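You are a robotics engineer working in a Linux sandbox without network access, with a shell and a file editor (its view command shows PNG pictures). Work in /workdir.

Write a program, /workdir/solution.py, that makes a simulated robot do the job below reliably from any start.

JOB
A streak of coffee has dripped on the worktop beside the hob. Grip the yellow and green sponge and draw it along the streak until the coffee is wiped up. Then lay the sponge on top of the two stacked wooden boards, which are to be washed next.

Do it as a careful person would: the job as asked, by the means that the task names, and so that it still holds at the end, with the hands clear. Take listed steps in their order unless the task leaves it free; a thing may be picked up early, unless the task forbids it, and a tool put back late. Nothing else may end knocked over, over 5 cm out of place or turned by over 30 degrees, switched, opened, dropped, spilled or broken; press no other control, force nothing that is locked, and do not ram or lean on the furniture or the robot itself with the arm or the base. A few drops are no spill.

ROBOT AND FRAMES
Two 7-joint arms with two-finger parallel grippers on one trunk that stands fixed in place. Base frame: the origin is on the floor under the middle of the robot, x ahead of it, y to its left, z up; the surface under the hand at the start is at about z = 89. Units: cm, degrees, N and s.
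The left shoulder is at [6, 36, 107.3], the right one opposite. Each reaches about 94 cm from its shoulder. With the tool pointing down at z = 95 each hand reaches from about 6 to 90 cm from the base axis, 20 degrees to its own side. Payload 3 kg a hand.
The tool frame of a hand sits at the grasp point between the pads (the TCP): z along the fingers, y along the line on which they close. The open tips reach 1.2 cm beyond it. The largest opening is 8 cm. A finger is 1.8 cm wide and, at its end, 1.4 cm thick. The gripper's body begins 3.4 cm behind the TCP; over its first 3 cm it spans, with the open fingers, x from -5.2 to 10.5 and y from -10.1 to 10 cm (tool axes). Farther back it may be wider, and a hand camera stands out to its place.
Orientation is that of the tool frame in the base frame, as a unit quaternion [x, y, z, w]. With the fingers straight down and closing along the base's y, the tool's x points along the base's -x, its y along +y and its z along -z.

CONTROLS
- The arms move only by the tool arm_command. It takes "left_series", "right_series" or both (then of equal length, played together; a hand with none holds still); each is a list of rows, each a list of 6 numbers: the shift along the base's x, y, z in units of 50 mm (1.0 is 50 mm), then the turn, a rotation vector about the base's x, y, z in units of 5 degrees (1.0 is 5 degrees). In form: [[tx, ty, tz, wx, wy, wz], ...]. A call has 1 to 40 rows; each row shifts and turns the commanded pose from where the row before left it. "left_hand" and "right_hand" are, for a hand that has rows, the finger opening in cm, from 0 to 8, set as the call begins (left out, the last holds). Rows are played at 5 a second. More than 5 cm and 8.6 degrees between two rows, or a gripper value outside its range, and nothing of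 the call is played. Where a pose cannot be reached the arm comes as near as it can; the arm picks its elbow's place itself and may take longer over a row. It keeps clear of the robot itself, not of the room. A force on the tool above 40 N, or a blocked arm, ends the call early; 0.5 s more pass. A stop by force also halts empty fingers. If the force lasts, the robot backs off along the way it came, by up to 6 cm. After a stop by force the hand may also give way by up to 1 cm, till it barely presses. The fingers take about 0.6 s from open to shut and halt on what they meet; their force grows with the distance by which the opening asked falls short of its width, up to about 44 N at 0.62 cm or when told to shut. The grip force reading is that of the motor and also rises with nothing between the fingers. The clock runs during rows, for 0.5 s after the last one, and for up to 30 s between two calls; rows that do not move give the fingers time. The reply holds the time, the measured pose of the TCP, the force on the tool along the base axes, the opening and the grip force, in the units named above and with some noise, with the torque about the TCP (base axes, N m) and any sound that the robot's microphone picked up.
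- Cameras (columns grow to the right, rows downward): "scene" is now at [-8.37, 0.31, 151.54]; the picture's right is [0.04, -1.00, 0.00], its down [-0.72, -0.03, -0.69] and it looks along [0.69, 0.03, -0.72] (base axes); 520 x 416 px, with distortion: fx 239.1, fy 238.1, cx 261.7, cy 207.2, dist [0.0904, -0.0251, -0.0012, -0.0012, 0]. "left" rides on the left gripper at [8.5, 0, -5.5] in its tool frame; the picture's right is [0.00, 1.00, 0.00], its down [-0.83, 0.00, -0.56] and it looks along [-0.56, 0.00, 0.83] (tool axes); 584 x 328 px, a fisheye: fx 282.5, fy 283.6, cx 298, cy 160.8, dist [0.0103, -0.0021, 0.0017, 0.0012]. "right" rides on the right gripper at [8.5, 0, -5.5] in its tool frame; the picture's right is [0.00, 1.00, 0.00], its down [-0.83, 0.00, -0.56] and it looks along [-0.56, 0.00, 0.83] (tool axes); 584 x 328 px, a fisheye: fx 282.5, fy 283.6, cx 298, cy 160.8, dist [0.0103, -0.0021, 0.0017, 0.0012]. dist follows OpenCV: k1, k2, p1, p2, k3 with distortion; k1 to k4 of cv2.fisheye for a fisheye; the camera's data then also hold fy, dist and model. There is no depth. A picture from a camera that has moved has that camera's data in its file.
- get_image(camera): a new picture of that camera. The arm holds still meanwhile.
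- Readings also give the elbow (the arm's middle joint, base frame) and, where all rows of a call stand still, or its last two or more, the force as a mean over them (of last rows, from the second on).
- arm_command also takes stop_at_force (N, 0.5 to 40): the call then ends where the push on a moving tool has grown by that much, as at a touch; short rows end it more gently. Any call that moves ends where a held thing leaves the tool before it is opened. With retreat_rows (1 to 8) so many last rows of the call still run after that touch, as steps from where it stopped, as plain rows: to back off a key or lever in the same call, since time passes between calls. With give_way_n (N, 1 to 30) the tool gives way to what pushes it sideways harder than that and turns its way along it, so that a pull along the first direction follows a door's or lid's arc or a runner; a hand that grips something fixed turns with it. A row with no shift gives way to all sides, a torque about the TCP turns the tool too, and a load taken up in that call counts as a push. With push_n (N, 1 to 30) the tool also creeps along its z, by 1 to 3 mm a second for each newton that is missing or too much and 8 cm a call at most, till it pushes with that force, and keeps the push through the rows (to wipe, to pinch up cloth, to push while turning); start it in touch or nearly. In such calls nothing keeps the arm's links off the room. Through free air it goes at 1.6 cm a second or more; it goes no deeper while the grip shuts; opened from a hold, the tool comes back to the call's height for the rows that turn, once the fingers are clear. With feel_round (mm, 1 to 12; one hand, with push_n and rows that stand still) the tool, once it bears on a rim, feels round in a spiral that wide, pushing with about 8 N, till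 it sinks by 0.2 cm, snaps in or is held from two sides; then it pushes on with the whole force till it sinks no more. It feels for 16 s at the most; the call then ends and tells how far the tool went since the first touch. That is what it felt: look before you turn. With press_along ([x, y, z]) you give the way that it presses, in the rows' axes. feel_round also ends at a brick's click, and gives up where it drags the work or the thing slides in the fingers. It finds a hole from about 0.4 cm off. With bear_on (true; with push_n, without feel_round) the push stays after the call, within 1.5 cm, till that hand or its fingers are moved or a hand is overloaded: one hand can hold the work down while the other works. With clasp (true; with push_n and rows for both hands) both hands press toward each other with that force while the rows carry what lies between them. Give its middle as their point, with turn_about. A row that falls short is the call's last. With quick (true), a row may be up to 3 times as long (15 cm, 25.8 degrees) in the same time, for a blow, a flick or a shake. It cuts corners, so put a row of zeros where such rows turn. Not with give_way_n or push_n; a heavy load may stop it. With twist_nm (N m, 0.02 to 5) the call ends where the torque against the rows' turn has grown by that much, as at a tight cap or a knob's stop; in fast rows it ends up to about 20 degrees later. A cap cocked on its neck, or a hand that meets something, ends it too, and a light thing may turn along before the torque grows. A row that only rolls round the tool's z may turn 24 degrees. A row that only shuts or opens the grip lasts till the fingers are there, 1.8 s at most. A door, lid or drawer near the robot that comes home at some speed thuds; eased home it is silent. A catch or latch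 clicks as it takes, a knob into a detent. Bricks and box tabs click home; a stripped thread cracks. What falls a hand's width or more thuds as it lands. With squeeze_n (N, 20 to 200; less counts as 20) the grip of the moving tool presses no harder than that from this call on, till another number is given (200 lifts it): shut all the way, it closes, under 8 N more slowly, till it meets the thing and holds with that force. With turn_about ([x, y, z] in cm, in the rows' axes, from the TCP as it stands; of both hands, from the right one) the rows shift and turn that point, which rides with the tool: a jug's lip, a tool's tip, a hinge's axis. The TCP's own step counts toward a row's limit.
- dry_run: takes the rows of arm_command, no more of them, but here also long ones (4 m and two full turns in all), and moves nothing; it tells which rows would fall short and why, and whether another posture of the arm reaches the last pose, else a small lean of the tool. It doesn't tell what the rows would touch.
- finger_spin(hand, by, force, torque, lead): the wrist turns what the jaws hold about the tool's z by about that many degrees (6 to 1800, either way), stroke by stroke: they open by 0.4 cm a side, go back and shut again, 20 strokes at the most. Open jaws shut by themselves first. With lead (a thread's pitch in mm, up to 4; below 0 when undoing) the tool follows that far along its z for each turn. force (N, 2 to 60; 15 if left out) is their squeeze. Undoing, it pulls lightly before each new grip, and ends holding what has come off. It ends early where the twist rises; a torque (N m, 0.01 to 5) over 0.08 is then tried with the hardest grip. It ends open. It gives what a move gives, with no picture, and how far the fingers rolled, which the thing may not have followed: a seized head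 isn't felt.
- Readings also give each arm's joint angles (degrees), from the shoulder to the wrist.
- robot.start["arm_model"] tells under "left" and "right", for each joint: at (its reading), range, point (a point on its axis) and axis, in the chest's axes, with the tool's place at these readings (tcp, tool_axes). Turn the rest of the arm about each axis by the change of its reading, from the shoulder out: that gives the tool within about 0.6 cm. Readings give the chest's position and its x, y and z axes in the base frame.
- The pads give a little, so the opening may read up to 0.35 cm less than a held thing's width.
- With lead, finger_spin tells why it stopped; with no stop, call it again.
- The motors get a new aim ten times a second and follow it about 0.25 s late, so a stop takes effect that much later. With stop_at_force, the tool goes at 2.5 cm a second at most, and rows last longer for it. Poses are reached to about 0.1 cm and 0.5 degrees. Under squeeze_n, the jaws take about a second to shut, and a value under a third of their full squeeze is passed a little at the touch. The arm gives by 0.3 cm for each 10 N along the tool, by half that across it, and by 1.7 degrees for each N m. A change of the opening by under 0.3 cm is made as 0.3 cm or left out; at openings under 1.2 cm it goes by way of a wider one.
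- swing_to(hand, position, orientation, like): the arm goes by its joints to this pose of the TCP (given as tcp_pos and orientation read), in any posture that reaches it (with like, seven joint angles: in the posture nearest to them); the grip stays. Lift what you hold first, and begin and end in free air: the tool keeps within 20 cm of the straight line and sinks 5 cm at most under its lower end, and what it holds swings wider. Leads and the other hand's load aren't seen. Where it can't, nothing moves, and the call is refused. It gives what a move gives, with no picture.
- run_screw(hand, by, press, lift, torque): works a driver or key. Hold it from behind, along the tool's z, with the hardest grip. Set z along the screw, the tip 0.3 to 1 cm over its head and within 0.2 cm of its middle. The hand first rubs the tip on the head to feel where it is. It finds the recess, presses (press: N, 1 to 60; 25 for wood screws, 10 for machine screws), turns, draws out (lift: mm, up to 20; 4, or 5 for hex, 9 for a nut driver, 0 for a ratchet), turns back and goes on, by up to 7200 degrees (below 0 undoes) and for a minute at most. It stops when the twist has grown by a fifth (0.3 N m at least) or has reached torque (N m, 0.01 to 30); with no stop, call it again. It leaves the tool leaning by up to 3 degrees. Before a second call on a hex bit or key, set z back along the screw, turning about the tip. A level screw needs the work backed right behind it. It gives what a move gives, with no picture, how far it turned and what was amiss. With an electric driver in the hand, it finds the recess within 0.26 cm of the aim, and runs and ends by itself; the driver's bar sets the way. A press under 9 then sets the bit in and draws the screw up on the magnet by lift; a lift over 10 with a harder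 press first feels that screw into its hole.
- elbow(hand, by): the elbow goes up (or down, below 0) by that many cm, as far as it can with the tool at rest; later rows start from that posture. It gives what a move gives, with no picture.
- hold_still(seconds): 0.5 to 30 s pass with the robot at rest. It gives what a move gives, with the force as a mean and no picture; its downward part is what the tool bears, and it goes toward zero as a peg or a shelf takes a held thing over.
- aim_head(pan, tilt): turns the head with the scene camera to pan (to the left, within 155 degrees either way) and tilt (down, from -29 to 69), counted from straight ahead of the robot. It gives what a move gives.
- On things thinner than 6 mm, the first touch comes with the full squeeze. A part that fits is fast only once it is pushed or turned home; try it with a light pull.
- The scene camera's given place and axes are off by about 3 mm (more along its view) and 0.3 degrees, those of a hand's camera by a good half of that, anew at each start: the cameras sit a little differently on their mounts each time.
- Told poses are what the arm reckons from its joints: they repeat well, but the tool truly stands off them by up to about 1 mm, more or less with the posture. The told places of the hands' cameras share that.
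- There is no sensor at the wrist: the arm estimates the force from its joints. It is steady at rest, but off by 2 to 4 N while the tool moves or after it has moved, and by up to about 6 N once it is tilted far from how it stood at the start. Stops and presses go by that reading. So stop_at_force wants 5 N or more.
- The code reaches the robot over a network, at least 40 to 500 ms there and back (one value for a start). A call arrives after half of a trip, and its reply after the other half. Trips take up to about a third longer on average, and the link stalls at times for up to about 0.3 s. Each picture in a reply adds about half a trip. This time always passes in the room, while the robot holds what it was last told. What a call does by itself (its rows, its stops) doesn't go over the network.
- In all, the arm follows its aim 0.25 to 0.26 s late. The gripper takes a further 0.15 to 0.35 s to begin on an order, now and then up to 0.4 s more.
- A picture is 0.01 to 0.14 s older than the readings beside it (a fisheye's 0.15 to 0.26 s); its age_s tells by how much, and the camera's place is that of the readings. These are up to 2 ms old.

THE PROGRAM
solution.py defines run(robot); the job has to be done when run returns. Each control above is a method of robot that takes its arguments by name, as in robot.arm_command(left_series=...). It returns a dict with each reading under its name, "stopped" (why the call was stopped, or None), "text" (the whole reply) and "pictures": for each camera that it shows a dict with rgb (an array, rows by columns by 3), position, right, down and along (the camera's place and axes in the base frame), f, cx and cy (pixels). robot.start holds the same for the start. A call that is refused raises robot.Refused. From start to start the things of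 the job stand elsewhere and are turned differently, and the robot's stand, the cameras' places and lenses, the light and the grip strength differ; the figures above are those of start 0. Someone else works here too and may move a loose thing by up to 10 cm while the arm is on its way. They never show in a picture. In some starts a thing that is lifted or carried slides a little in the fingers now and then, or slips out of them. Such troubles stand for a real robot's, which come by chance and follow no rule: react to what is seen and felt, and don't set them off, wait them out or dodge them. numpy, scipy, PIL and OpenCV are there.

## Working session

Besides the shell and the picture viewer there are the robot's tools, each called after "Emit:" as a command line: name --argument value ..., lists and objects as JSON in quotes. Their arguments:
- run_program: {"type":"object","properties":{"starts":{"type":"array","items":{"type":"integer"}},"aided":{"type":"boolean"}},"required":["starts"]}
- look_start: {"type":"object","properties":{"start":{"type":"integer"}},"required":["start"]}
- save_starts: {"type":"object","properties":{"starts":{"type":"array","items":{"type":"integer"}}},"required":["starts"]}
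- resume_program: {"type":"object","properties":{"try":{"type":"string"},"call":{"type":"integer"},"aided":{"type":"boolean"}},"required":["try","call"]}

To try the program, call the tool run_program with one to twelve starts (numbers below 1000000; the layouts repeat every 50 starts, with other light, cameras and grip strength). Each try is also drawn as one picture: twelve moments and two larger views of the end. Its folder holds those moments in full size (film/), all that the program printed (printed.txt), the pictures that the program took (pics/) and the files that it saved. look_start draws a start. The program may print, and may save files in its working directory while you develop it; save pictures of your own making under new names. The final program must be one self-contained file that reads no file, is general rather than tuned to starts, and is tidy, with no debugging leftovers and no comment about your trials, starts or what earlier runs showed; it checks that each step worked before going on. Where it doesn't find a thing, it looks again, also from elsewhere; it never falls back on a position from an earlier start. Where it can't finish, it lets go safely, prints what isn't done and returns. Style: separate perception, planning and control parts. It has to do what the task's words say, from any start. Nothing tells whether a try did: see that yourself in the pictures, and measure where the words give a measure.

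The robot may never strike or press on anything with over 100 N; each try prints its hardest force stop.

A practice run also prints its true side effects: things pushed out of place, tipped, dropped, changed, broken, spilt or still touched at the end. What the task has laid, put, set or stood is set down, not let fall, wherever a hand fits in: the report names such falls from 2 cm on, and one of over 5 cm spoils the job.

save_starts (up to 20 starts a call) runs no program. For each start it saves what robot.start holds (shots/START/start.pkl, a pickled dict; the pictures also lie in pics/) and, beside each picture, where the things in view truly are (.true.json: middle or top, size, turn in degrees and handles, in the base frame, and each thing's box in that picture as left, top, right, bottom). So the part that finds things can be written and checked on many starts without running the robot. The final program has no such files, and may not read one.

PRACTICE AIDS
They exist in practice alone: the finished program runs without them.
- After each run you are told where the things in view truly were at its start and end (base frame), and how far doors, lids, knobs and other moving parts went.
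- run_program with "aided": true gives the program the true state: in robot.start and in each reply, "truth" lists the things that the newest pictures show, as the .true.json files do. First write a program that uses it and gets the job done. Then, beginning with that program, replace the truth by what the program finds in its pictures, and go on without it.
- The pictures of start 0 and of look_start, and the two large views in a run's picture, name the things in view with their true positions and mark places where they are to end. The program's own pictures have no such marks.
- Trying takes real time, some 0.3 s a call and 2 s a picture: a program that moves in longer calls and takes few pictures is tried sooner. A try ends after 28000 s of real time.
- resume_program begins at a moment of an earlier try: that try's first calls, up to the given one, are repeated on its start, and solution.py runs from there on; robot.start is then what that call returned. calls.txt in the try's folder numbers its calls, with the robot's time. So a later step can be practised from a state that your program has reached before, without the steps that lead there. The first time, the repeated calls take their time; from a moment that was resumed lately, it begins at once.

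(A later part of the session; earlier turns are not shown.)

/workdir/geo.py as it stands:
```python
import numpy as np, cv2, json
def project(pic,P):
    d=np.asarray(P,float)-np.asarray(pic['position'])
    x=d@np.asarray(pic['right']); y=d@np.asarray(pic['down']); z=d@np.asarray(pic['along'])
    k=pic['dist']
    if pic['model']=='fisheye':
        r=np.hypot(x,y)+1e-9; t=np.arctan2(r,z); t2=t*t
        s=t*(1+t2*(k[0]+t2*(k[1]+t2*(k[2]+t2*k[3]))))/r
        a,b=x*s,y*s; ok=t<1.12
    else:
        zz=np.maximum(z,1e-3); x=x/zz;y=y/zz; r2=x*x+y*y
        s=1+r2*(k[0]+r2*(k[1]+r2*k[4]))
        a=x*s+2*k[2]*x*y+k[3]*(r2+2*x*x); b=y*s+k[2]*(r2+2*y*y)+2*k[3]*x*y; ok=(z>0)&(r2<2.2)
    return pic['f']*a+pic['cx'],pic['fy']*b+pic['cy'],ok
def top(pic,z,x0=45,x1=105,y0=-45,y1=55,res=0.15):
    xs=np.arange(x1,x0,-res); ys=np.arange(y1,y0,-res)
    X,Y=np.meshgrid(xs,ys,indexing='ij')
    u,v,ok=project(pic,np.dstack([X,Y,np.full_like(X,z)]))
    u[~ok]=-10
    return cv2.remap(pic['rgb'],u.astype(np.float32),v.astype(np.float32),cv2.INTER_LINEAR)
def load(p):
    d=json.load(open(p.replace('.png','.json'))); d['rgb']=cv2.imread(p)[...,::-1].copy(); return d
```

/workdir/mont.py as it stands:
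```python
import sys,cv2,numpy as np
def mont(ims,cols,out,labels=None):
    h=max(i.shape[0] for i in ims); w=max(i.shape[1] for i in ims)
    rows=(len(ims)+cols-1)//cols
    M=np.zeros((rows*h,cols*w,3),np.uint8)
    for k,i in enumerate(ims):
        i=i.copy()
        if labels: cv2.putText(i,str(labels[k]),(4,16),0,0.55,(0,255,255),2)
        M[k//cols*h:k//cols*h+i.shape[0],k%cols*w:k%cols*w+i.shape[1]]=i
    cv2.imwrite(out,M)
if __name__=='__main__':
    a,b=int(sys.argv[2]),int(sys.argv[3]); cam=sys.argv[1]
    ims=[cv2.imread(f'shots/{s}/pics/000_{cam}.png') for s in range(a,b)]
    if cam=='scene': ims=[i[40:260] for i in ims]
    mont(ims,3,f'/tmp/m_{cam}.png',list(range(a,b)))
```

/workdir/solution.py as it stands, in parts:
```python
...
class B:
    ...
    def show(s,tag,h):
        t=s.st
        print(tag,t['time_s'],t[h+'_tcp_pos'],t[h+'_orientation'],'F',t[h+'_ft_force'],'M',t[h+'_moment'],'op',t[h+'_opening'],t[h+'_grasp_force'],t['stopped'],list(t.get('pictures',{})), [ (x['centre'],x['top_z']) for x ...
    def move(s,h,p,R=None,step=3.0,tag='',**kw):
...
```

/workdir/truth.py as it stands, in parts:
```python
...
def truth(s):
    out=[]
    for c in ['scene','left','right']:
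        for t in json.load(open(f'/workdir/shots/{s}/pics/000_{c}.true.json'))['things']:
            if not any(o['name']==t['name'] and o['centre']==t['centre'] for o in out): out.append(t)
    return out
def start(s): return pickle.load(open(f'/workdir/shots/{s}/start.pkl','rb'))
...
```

Emit:
run_program --starts '[12]' --aided true

```text
start 12: the program ran to its end; ended at 139 s after 71 calls; force stops 0; side effects: none; picture: runs/005_start12/film.png
truly, at the start (base frame, cm): sponge middle [64.0, -11.7, 90.6]; wooden board middle [73.0, 33.0, 90.8], turned 180.0 degrees; coffee filter basket middle [89.6, -12.2, 113.2], turned to 0.0 degrees (shut 0.0, open 105.0); wooden board middle [73.0, 33.0, 89.6], turned 180.0 degrees; coffee jug middle [89.0, -10.4, 99.8], turned 106.0 degrees; ignition button middle [68.2, 55.2, 89.7], slid to -0.0 (shut 0.0, open 0.2); front right burner knob middle [74.5, 55.2, 90.5], turned to 0.0 degrees (shut 0.0, open 170.0); coffee maker middle [94.8, -11.4, 104.5], turned -166.0 degrees; coffee maker tank lid middle [102.5, -9.4, 119.5], turned to -0.0 degrees (shut 0.0, open 100.0)
truly, at the end (base frame, cm): sponge middle [73.1, 32.9, 93.0]; wooden board middle [73.0, 33.0, 90.8], turned 180.0 degrees; kettle switch middle [85.3, 14.2, 92.8], turned to 0.0 degrees (shut 0.0, open 14.0); kettle middle [92.4, 18.1, 101.4], turned 168.0 degrees; wooden board middle [73.0, 33.0, 89.6], turned 180.0 degrees; kettle lid middle [95.2, 17.5, 112.2], turned to -0.0 degrees (shut 0.0, open 82.0); coffee jug middle [89.0, -10.4, 99.8], turned 106.0 degrees; kettle base middle [95.5, 17.5, 90.1], turned 168.0 degrees; coffee filter basket middle [89.6, -12.2, 113.2], turned to 0.0 degrees (shut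 0.0, open 105.0); coffee maker switch middle [101.0, -1.9, 96.0], turned to -7.0 degrees (shut -7.0, open 7.0); coffee maker middle [94.8, -11.4, 104.5], turned -166.0 degrees; coffee maker tank lid middle [102.5, -9.4, 119.5], turned to -0.0 degrees (shut 0.0, open 100.0); kettle base cord middle [108.2, 4.2, 90.9]; ladle middle [108.0, 18.5, 126.5], turned 180.0 degrees
truly, parts that move: coffee filter basket turns from 0 (shut) to 105 (open) degrees: 0 at the start, 0 to 0 on the way, 0 at the end; ignition button slides from 0 (shut) to 2 (open) mm: -0 at the start, -0 to -0 on the way, -0 at the end; front right burner knob turns from 0 (shut) to 170 (open) degrees: 0 at the start, 0 to 0 on the way, 0 at the end; coffee maker tank lid turns from 0 (shut) to 100 (open) degrees: -0 at the start, -0 to -0 on the way, -0 at the end; kettle switch turns from 0 (shut) to 14 (open) degrees: 0 at the start, 0 to 0 on the way, 0 at the end; coffee maker switch turns from -7 (shut) to 7 (open) degrees: -7 at the start, -7 to -7 on the way, -7 at the end; kettle lid turns from 0 (shut) to 82 (open) degrees: -0 at the start, -0 to -0 on the way, -0 at the end; front left burner knob turns from 0 (shut) to 170 (open) degrees: 0 at the start, 0 to 0 on the way, 0 at the end
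 -0.002, 0.0] F [-0.1, -0.6, 1.3] M [0.33, 0.04, 0.01] op 3.75 8.6 None [] [([70.0, 32.9, 94.9], 96.6)]
watch 104.0 [65.99, -3.15, 105.97] [0.002, 1.0, 0.0, 0.003] F [-2.9, -1.7, -0.1] M [-0.05, -0.23, -0.02] op 8.01 0.0 None [] [([70.0, 32.9, 94.9], 96.5)]
park 107.7 [62.03, -33.8, 111.96] [0.001, 1.0, -0.001, -0.001] F [-0.6, -1.6, 0.6] M [0.07, -0.16, 0.1] op 8.01 0.0 None [] [([70.0, 32.9, 94.9], 96.5)]
pre 110.7 [68.01, -1.95, 95.47] [-0.002, 1.0, 0.001, 0.0] F [0.7, -0.4, 0.2] M [0.18, 0.12, 0.01] op 3.75 8.2 None [] [([68.0, -2.0, 94.9], 96.5)]
pre 111.8 [67.91, -2.03, 91.73] [-0.001, 1.0, -0.001, 0.0] F [0.9, -0.1, 1.5] M [0.18, 0.15, 0.01] op 3.75 8.1 None [] [([67.9, -2.1, 91.2], 92.8)]
press 114.0 [67.95, -2.05, 90.89] [-0.001, 1.0, -0.002, 0.001] F [0.5, 0.2, 4.7] M [0.17, 0.12, 0.12] op 3.75 8.5 None [] [([67.9, -2.1, 90.6], 92.3)]
wipe 118.7 [67.92, 16.76, 90.81] [-0.001, 1.0, -0.003, 0.001] F [0.0, -3.9, 6.5] M [0.07, 0.05, 0.02] op 3.75 8.7 None [] [([67.9, 16.7, 90.6], 92.3)]
up 119.8 [67.88, 16.96, 95.12] [-0.001, 1.0, -0.003, 0.001] F [0.6, 0.5, 0.6] M [0.06, 0.05, -0.06] op 3.75 8.2 None [] [([67.9, 16.9, 94.6], 96.3)]
away 121.6 [69.95, 32.99, 95.48] [0.0, 1.0, 0.001, 0.0] F [0.0, -1.4, 0.3] M [0.24, 0.02, 0.02] op 3.75 8.1 None [] [([70.0, 33.0, 94.9], 96.6)]
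watch 125.2 [65.96, -3.11, 106.1] [-0.003, 1.0, -0.001, -0.002] F [-0.1, -2.2, 0.8] M [0.16, -0.04, 0.23] op 8.01 0.0 None [] [([70.0, 33.0, 94.9], 96.6)]
park 128.9 [62.06, -33.92, 112.03] [0.0, 1.0, 0.001, 0.001] F [-0.2, -2.6, 0.2] M [0.15, -0.18, 0.06] op 8.01 0.1 None [] [([70.0, 33.0, 94.9], 96.6)]
over 129.9 [73.01, 33.02, 95.59] [0.0, 1.0, 0.003, -0.001] F [0.8, 0.0, 0.7] M [0.03, 0.22, -0.02] op 3.75 8.3 None [] [([73.0, 33.0, 95.0], 96.7)]
set 132.5 [73.08, 33.0, 93.41] [0.0, 1.0, 0.002, 0.0] F [0.1, -0.9, 2.6] M [0.13, 0.09, 0.04] op 3.75 8.6 stopped in row 9 (left hand): the force on the tool changed by as much as was asked; the commanded pose now lies on the row's line, as far along as the tool got [] [([73.1, 33.0, 93.0], 94.7)]
open 134.5 [73.02, 32.97, 93.36] [0.003, 1.0, 0.002, 0.001] F [0.0, -0.3, 0.3] M [0.12, 0.08, 0.04] op 8.01 0.0 None [] [([73.1, 33.0, 93.0], 94.6)]
up 136.3 [72.99, 33.01, 106.04] [0.003, 1.0, 0.002, 0.001] F [0.0, -1.3, 1.0] M [0.11, 0.07, -0.05] op 8.01 0.0 None [] [([73.1, 32.9, 93.0], 94.6)]
up 138.6 [68.05, 11.99, 105.86] [0.002, 1.0, 0.003, 0.0] F [0.7, -0.4, 1.0] M [0.07, 0.17, -0.03] op 8.01 0.0 None [] [([73.1, 32.9, 93.0], 94.6)]
```

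```bash
cd /workdir; grep -E "^(grip|lift|press|wipe|left_|left )" runs/005_start12/printed.txt | cut -c1-200; python3 - <<'E'
import glob,cv2
from mont import mont
from geo import *
ims=[];L=[]
fs=sorted(glob.glob('runs/005_start12/pics/*_right.png'))[1:]+sorted(glob.glob('runs/005_start12/pics/*_left.png'))[-2:]
for f in fs:
    ims.append(top(load(f),89,56,80,-8,24,0.07)[...,::-1]);L.append(f[-13:])
fs=sorted(glob.glob('runs/005_start12/pics/*_left.png'))
for f in [fs[1],fs[3],fs[7],fs[8]]:
    ims.append(cv2.resize(cv2.imread(f),(458,257)));L.append(f[-13:])
mont(ims,4,'/tmp/a.png',L)
E
```

```text
grip 10.8 [64.02, -11.72, 91.2] [0.011, 1.0, 0.001, 0.003] F [0.0, -0.1, 1.4] M [0.06, -0.01, 0.05] op 3.75 8.4 None [] [([64.0, -11.7, 90.7], 92.3)]
grip 11.8 [64.02, -11.71, 91.2] [0.011, 1.0, 0.001, 0.003] F [0.0, -0.1, 1.4] M [0.06, -0.01, 0.04] op 3.75 8.0 None [] [([64.0, -11.7, 90.7], 92.3)]
lift 12.8 [64.0, -11.68, 92.91] [0.011, 1.0, 0.001, 0.002] F [0.2, -0.6, -0.5] M [0.12, 0.11, -0.01] op 3.75 8.4 None [] [([64.0, -11.7, 92.3], 94.0)]
press 31.0 [68.03, -2.0, 90.91] [-0.002, 1.0, -0.001, 0.0] F [-0.9, 0.8, 6.3] M [0.09, 0.08, -0.09] op 3.75 8.4 None [] [([68.0, -2.0, 90.6], 92.3)]
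wipe 35.6 [68.05, 16.73, 90.79] [-0.001, 1.0, -0.004, 0.0] F [0.3, -3.6, 6.1] M [0.11, 0.04, -0.06] op 3.75 8.6 None [] [([68.0, 16.6, 90.6], 92.3)]
left_tcp_pos: [68.05, 16.73, 90.79]
left_orientation: [-0.001, 1.0, -0.004, 0.0]
left_ft_force: [0.3, -3.6, 6.1]
left_moment: [0.11, 0.04, -0.06]
left_opening: 3.75
left_grasp_force: 8.6
left_joint angles: [5.6, 28.9, 12.7, 104.1, -7.8, 47.8, 22.1]
left_elbow: [28.0, 31.99, 131.12]
left joints allow a turn about the tool's z of: [260.0, -130.0]
press 52.4 [68.04, -1.98, 90.94] [-0.003, 1.0, 0.0, 0.0] F [0.1, 0.2, 4.6] M [-0.17, 0.08, 0.0] op 3.75 8.2 None [] [([68.0, -2.0, 90.6], 92.3)]
wipe 56.8 [68.04, 16.86, 90.81] [0.0, 1.0, -0.001, 0.001] F [-0.5, -3.7, 6.9] M [0.0, -0.14, -0.11] op 3.75 9.0 None [] [([68.0, 16.7, 90.6], 92.3)]
press 71.8 [68.0, -2.07, 90.86] [-0.001, 1.0, -0.003, 0.002] F [-0.1, 0.8, 6.0] M [0.03, 0.16, -0.08] op 3.75 8.6 None [] [([68.0, -2.1, 90.6], 92.3)]
wipe 76.3 [67.97, 16.72, 90.77] [0.002, 1.0, -0.003, 0.0] F [-0.9, -4.2, 7.9] M [0.05, 0.03, 0.08] op 3.75 8.8 None [] [([68.0, 16.6, 90.6], 92.3)]
press 92.8 [67.94, -2.09, 90.86] [0.002, 1.0, -0.001, 0.004] F [0.3, -0.8, 5.8] M [0.13, 0.03, 0.24] op 3.75 9.0 None [] [([67.9, -2.1, 90.6], 92.3)]
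wipe 97.4 [67.96, 16.66, 90.8] [0.002, 1.0, -0.004, 0.005] F [0.2, -1.6, 6.3] M [-0.1, 0.14, -0.02] op 3.75 8.1 None [] [([68.0, 16.6, 90.6], 92.3)]
press 114.0 [67.95, -2.05, 90.89] [-0.001, 1.0, -0.002, 0.001] F [0.5, 0.2, 4.7] M [0.17, 0.12, 0.12] op 3.75 8.5 None [] [([67.9, -2.1, 90.6], 92.3)]
wipe 118.7 [67.92, 16.76, 90.81] [-0.001, 1.0, -0.003, 0.001] F [0.0, -3.9, 6.5] M [0.07, 0.05, 0.02] op 3.75 8.7 None [] [([67.9, 16.7, 90.6], 92.3)]
```

View /tmp/a.png

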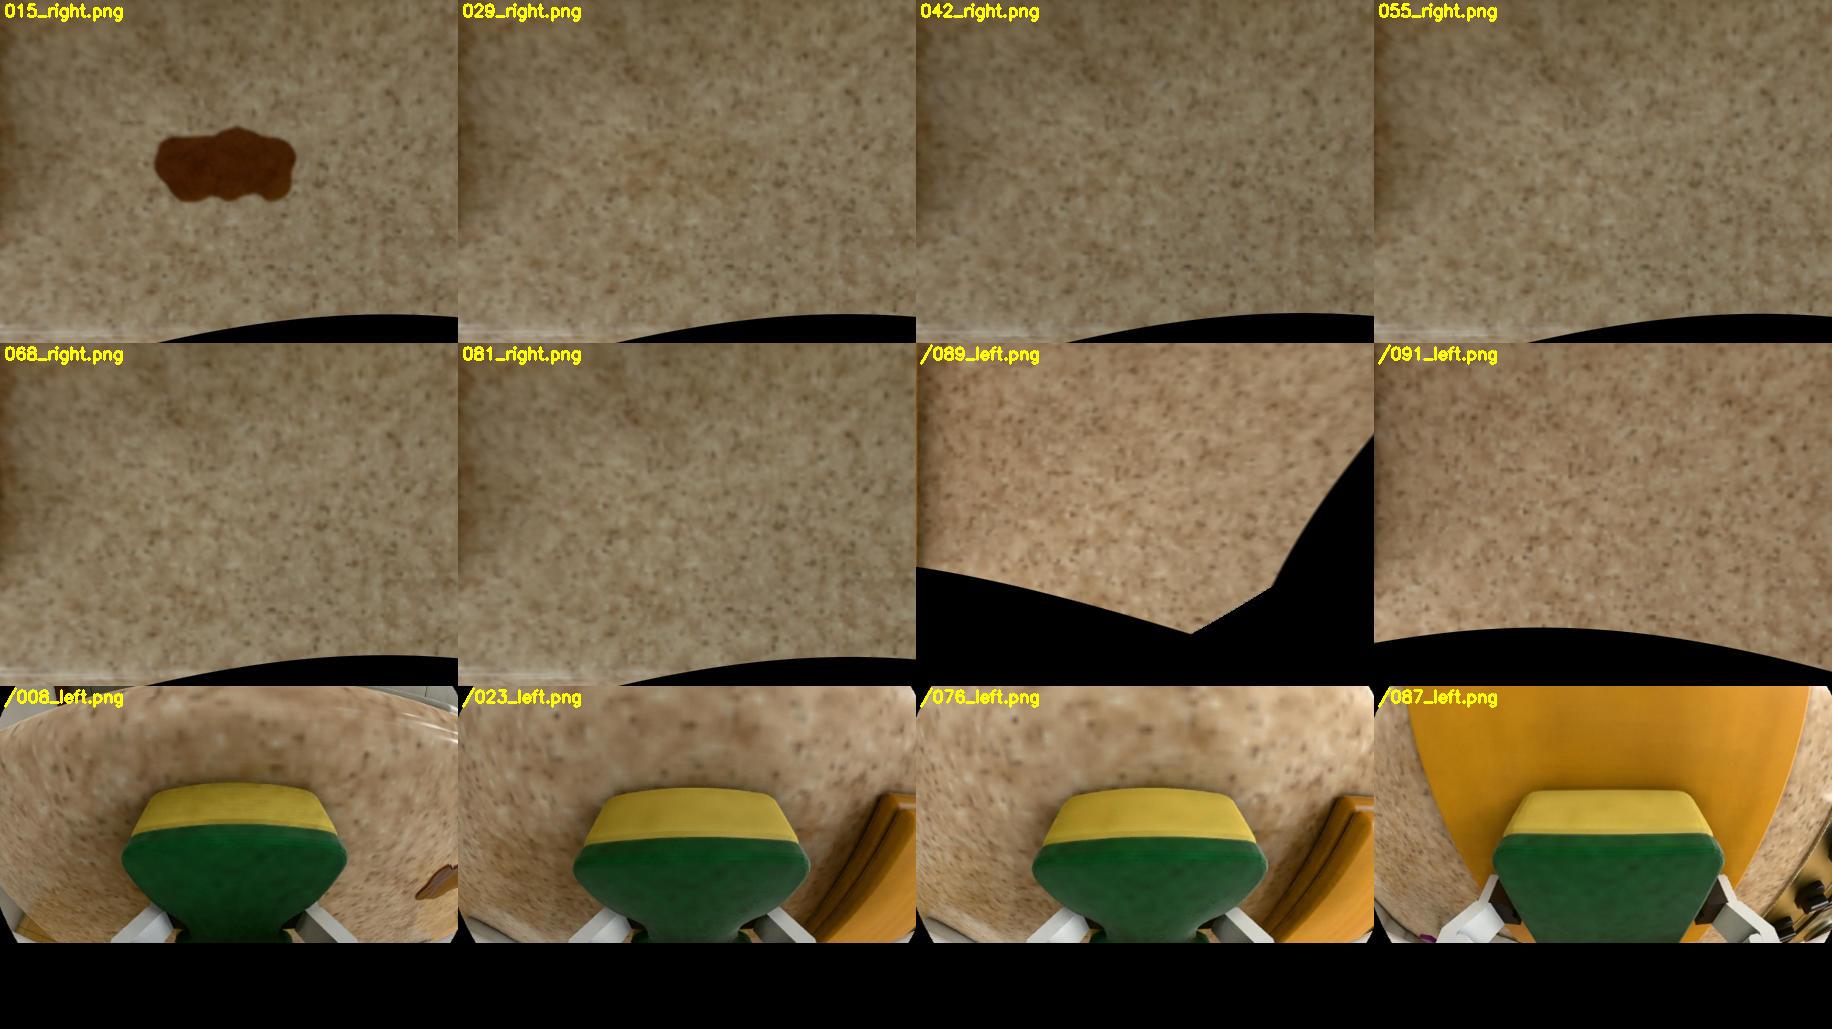

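```bash
cd /workdir; python3 - <<'E'
import glob,cv2
from mont import mont
from geo import *
ims=[];L=[]
fs=sorted(glob.glob('runs/005_start12/pics/*_right.png'))[1:]+sorted(glob.glob('runs/005_start12/pics/*_left.png'))[-2:]+['runs/004_start12/pics/042_left.png','runs/004_start12/pics/043_right.png','runs/003_start12/pics/036_right.png']
res=0.1
X,Y=np.meshgrid(np.arange(80,56,-res),np.arange(24,-8,-res),indexing='ij')
inner=(abs(X-68.2)<1.8)&(abs(Y-7.7)<4); ring=(abs(X-68.2)<6)&(abs(Y-7.7)<6)&(abs(X-68.2)>3.3)
for f in fs:
    t=top(load(f),89,56,80,-8,24,res).astype(np.float32)+1
    t=cv2.GaussianBlur(t,(0,0),5)
    c=np.log(t[...,1]/t[...,2]); c2=np.log(t[...,0]/t[...,2]); c3=c-0.62*c2
    print(f[-13:],[round(float(x[inner].mean()-np.median(x[ring])),4) for x in (c,c2,c3)],[round(float(x[ring].std()),4) for x in (c,c2,c3)], t[inner].mean(0),t[ring].mean(0))
    ims.append(cv2.applyColorMap(np.clip((c-np.median(c[ring]))*1000+100,0,255).astype(np.uint8),cv2.COLORMAP_JET));L.append(f[-13:])
mont(ims,4,'/tmp/a.png',L)
E
```

```text
015_right.png [1.4599, 2.0574, 0.1848] [0.0165, 0.0298, 0.0027] [68.15224  33.906284  8.345798] [129.28879 113.56514  87.49035]
029_right.png [0.0724, 0.1005, 0.0106] [0.0162, 0.0291, 0.0027] [127.715195 109.27149   78.47741 ] [131.14255 115.20217  88.74893]
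042_right.png [0.0167, 0.0214, 0.0041] [0.0163, 0.0292, 0.0028] [126.888054 111.069725  84.274635] [125.31547 109.96896  84.65808]
055_right.png [0.0027, 0.0015, 0.0018] [0.0163, 0.029, 0.0025] [135.23305  119.098755  91.903915] [132.14594  116.0589    89.535095]
068_right.png [0.0015, 0.0004, 0.0016] [0.0157, 0.0284, 0.0027] [138.74156 122.26032  94.45334] [135.46509 119.06516  91.87189]
081_right.png [0.0025, 0.001, 0.0021] [0.0159, 0.0286, 0.0026] [138.7034  122.27721  94.41642] [135.50674 119.10095  91.92364]
/089_left.png [0.0044, 0.004, 0.0025] [0.016, 0.0277, 0.0024] [167.53609 140.95236 106.2811 ] [163.68298 137.43225 103.91165]
/091_left.png [0.0057, 0.0073, 0.0018] [0.0123, 0.023, 0.0028] [152.26714 127.83411  96.19868] [150.6019   126.491234  95.59978 ]
/042_left.png [0.0925, 0.1332, 0.0145] [0.1063, 0.0927, 0.1318] [143.71632  115.69092   78.303185] [129.37955 109.27825  79.96938]
043_right.png [0.0972, 0.1368, 0.0105] [0.0575, 0.0943, 0.0059] [139.80966 119.08946  85.09397] [146.464   130.35234 102.60475]
036_right.png [1.1996, 1.6047, 0.2041] [0.0175, 0.0295, 0.0031] [87.78586  53.079807 16.272236] [143.47089  126.346054  98.24646 ]
```

View /tmp/a.png

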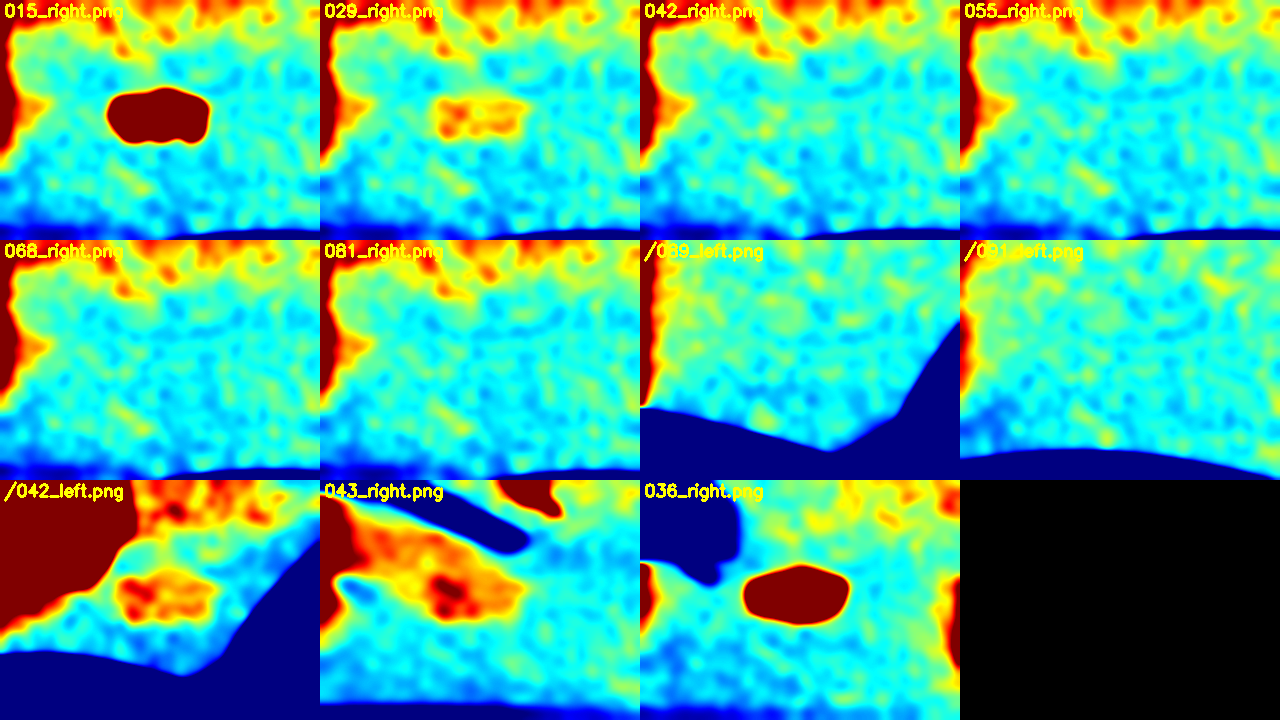

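```bash
cd /workdir; python3 - <<'E'
from geo import *; from truth import *
import collections
S=collections.defaultdict(list)
def samp(pic,P):
    u,v,ok=project(pic,np.array(P,float)); H,W=pic['rgb'].shape[:2]
    ok=ok&(u>2)&(u<W-3)&(v>2)&(v<H-3)
    if ok.mean()<0.7: return None
    im=cv2.GaussianBlur(pic['rgb'].astype(np.float32),(0,0),1.0)+4
    c=im[np.round(v[ok]).astype(int),np.round(u[ok]).astype(int)]
    return np.c_[np.log(c[:,1]/c[:,0]),np.log(c[:,1]/c[:,2]),np.log(c[:,1])]
def patch(x,y,z,dx,dy): return [[x+a,y+b,z] for a in np.linspace(-dx,dx,9) for b in np.linspace(-dy,dy,9)]
for s in range(20):
    d=start(s);T=truth(s)
    b=[t for t in T if t['name']=='wooden board'][0]['centre']; sp=[t for t in T if t['name']=='sponge'][0]['centre']
    ox,oy=b[0]-73,b[1]-33
    for c,p in d['pictures'].items():
        r=samp(p,patch(70,0,89,9,20)); 
        if r is None: r=samp(p,patch(70,15 if c=='left' else -15,89,9,10))
        ref=np.median(r,0); S[c+' ref'].append(ref)
        for n,P in dict(green=patch(sp[0],sp[1],92.2,1.5,1.5),board=patch(b[0],b[1],91.4,7,6),coffee=patch(68.2+ox,7.7+oy,89,1.2,3),maker=patch(82.5+ox,-13+oy,91,0.3,2),tray=patch(70+ox,-44+oy,89,5,3),door=patch(51+ox,30+oy,89,1.5,8),wtback=patch(79+ox,5+oy,89,2,8),wtfront=patch(57.5+ox,20+oy,89,1,10),wtright=patch(80+ox,-30+oy,89,4,3),fridge=patch(51+ox,-10+oy,89,1.5,8),hob=patch(75+ox,58+oy,89,8,5)).items():
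            v=samp(p,P)
            if v is not None: S[n+' '+c].append(np.median(v,0)-ref)
np.set_printoptions(precision=2,suppress=True)
for k in sorted(S):
    a=np.array(S[k]); print(f'{k:16s}',len(a),'min',a.min(0),'med',np.median(a,0),'max',a.max(0))
E
```

```text
board left       20 min [-0.23  1.37 -0.06] med [-0.22  1.53 -0.02] max [-0.21  1.7   0.07]
board right      13 min [-0.23  0.94 -0.09] med [-0.22  1.07 -0.05] max [-0.21  1.2   0.03]
board scene      20 min [-0.23  1.23 -0.08] med [-0.22  1.43 -0.02] max [-0.21  1.6   0.05]
coffee left      20 min [-0.78  1.18 -1.47] med [-0.71  1.42 -1.39] max [-0.52  1.74 -1.06]
coffee right     20 min [-0.66  0.84 -1.37] med [-0.62  1.09 -1.27] max [-0.49  1.47 -1.02]
coffee scene     20 min [-0.68  0.48 -1.36] med [-0.56  0.83 -1.26] max [-0.28  1.4  -0.62]
door left        15 min [-0.44 -0.09 -0.52] med [-0.41  1.33 -0.41] max [ 0.12  1.81 -0.33]
door right       4 min [-0.42  0.33 -0.5 ] med [-0.35  0.51 -0.24] max [-0.3   0.83 -0.2 ]
door scene       20 min [-0.45  0.79 -0.52] med [-0.43  1.62 -0.46] max [-0.34  1.82 -0.36]
fridge left      16 min [ 0.15 -0.23 -0.09] med [ 0.16 -0.21  0.15] max [ 0.17 -0.19  0.29]
fridge right     8 min [ 0.15 -0.19  0.14] med [ 0.16 -0.17  0.19] max [ 0.17 -0.16  0.25]
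fridge scene     20 min [ 0.12 -0.23  0.16] med [ 0.16 -0.2   0.25] max [ 0.17 -0.16  0.32]
green left       18 min [ 0.75  0.26 -0.69] med [ 0.98  0.4  -0.66] max [ 1.33  0.67 -0.53]
green right      20 min [ 1.39  0.49 -0.79] med [ 1.61  0.67 -0.73] max [ 1.83  0.81 -0.61]
green scene      20 min [ 0.95  0.37 -0.76] med [ 1.19  0.54 -0.67] max [ 1.44  0.75 -0.57]
hob left         20 min [-0.02 -0.12 -0.48] med [ 0.03  0.09 -0.15] max [0.1  0.18 0.04]
hob right        1 min [ 0.02  0.17 -0.63] med [ 0.02  0.17 -0.63] max [ 0.02  0.17 -0.63]
hob scene        20 min [-0.06  0.11 -0.32] med [-0.04  0.28 -0.15] max [ 0.    0.36 -0.04]
left ref         20 min [-0.23  0.22  4.52] med [-0.18  0.29  4.81] max [-0.11  0.33  4.95]
maker left       20 min [ 0.13 -0.24  0.08] med [ 0.14 -0.2   0.21] max [ 0.16 -0.17  0.29]
maker right      20 min [ 0.11 -0.2   0.05] med [ 0.13 -0.16  0.13] max [ 0.15 -0.14  0.18]
maker scene      20 min [ 0.1  -0.23 -0.07] med [ 0.13 -0.18  0.1 ] max [ 0.16 -0.15  0.3 ]
right ref        20 min [-0.19  0.19  4.74] med [-0.15  0.25  4.93] max [-0.09  0.3   5.22]
scene ref        20 min [-0.23  0.21  4.69] med [-0.17  0.28  4.88] max [-0.12  0.35  5.08]
tray left        7 min [ 0.02 -0.06 -0.53] med [ 0.08  0.03 -0.46] max [ 0.12  0.44 -0.35]
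tray right       20 min [ 0.03  0.14 -0.43] med [ 0.04  0.19 -0.33] max [ 0.05  0.26 -0.23]
tray scene       20 min [ 0.02  0.23 -0.59] med [ 0.03  0.32 -0.43] max [ 0.04  0.38 -0.35]
wtback left      20 min [-0.01 -0.29 -0.69] med [-0.    0.01 -0.02] max [0.17 0.02 0.02]
wtback right     20 min [-0.02 -0.01 -0.1 ] med [-0.01  0.   -0.03] max [0.02 0.03 0.03]
wtback scene     20 min [-0.02 -0.01 -0.04] med [-0.01  0.01  0.  ] max [-0.    0.03  0.04]
wtfront left     20 min [ 0.   -0.06  0.12] med [ 0.01 -0.03  0.16] max [ 0.01 -0.02  0.22]
wtfront right    16 min [ 0.01 -0.06  0.11] med [ 0.01 -0.03  0.16] max [ 0.07 -0.02  0.25]
wtfront scene    20 min [ 0.01 -0.09  0.14] med [ 0.02 -0.05  0.19] max [ 0.03 -0.03  0.24]
wtright left     19 min [-0.03 -0.03 -0.14] med [-0.01  0.02 -0.08] max [ 0.01  0.07 -0.01]
wtright right    20 min [-0.03  0.02 -0.2 ] med [-0.02  0.04 -0.12] max [-0.01  0.07 -0.03]
wtright scene    20 min [-0.04  0.02 -0.22] med [-0.02  0.05 -0.12] max [-0.01  0.11 -0.06]
```

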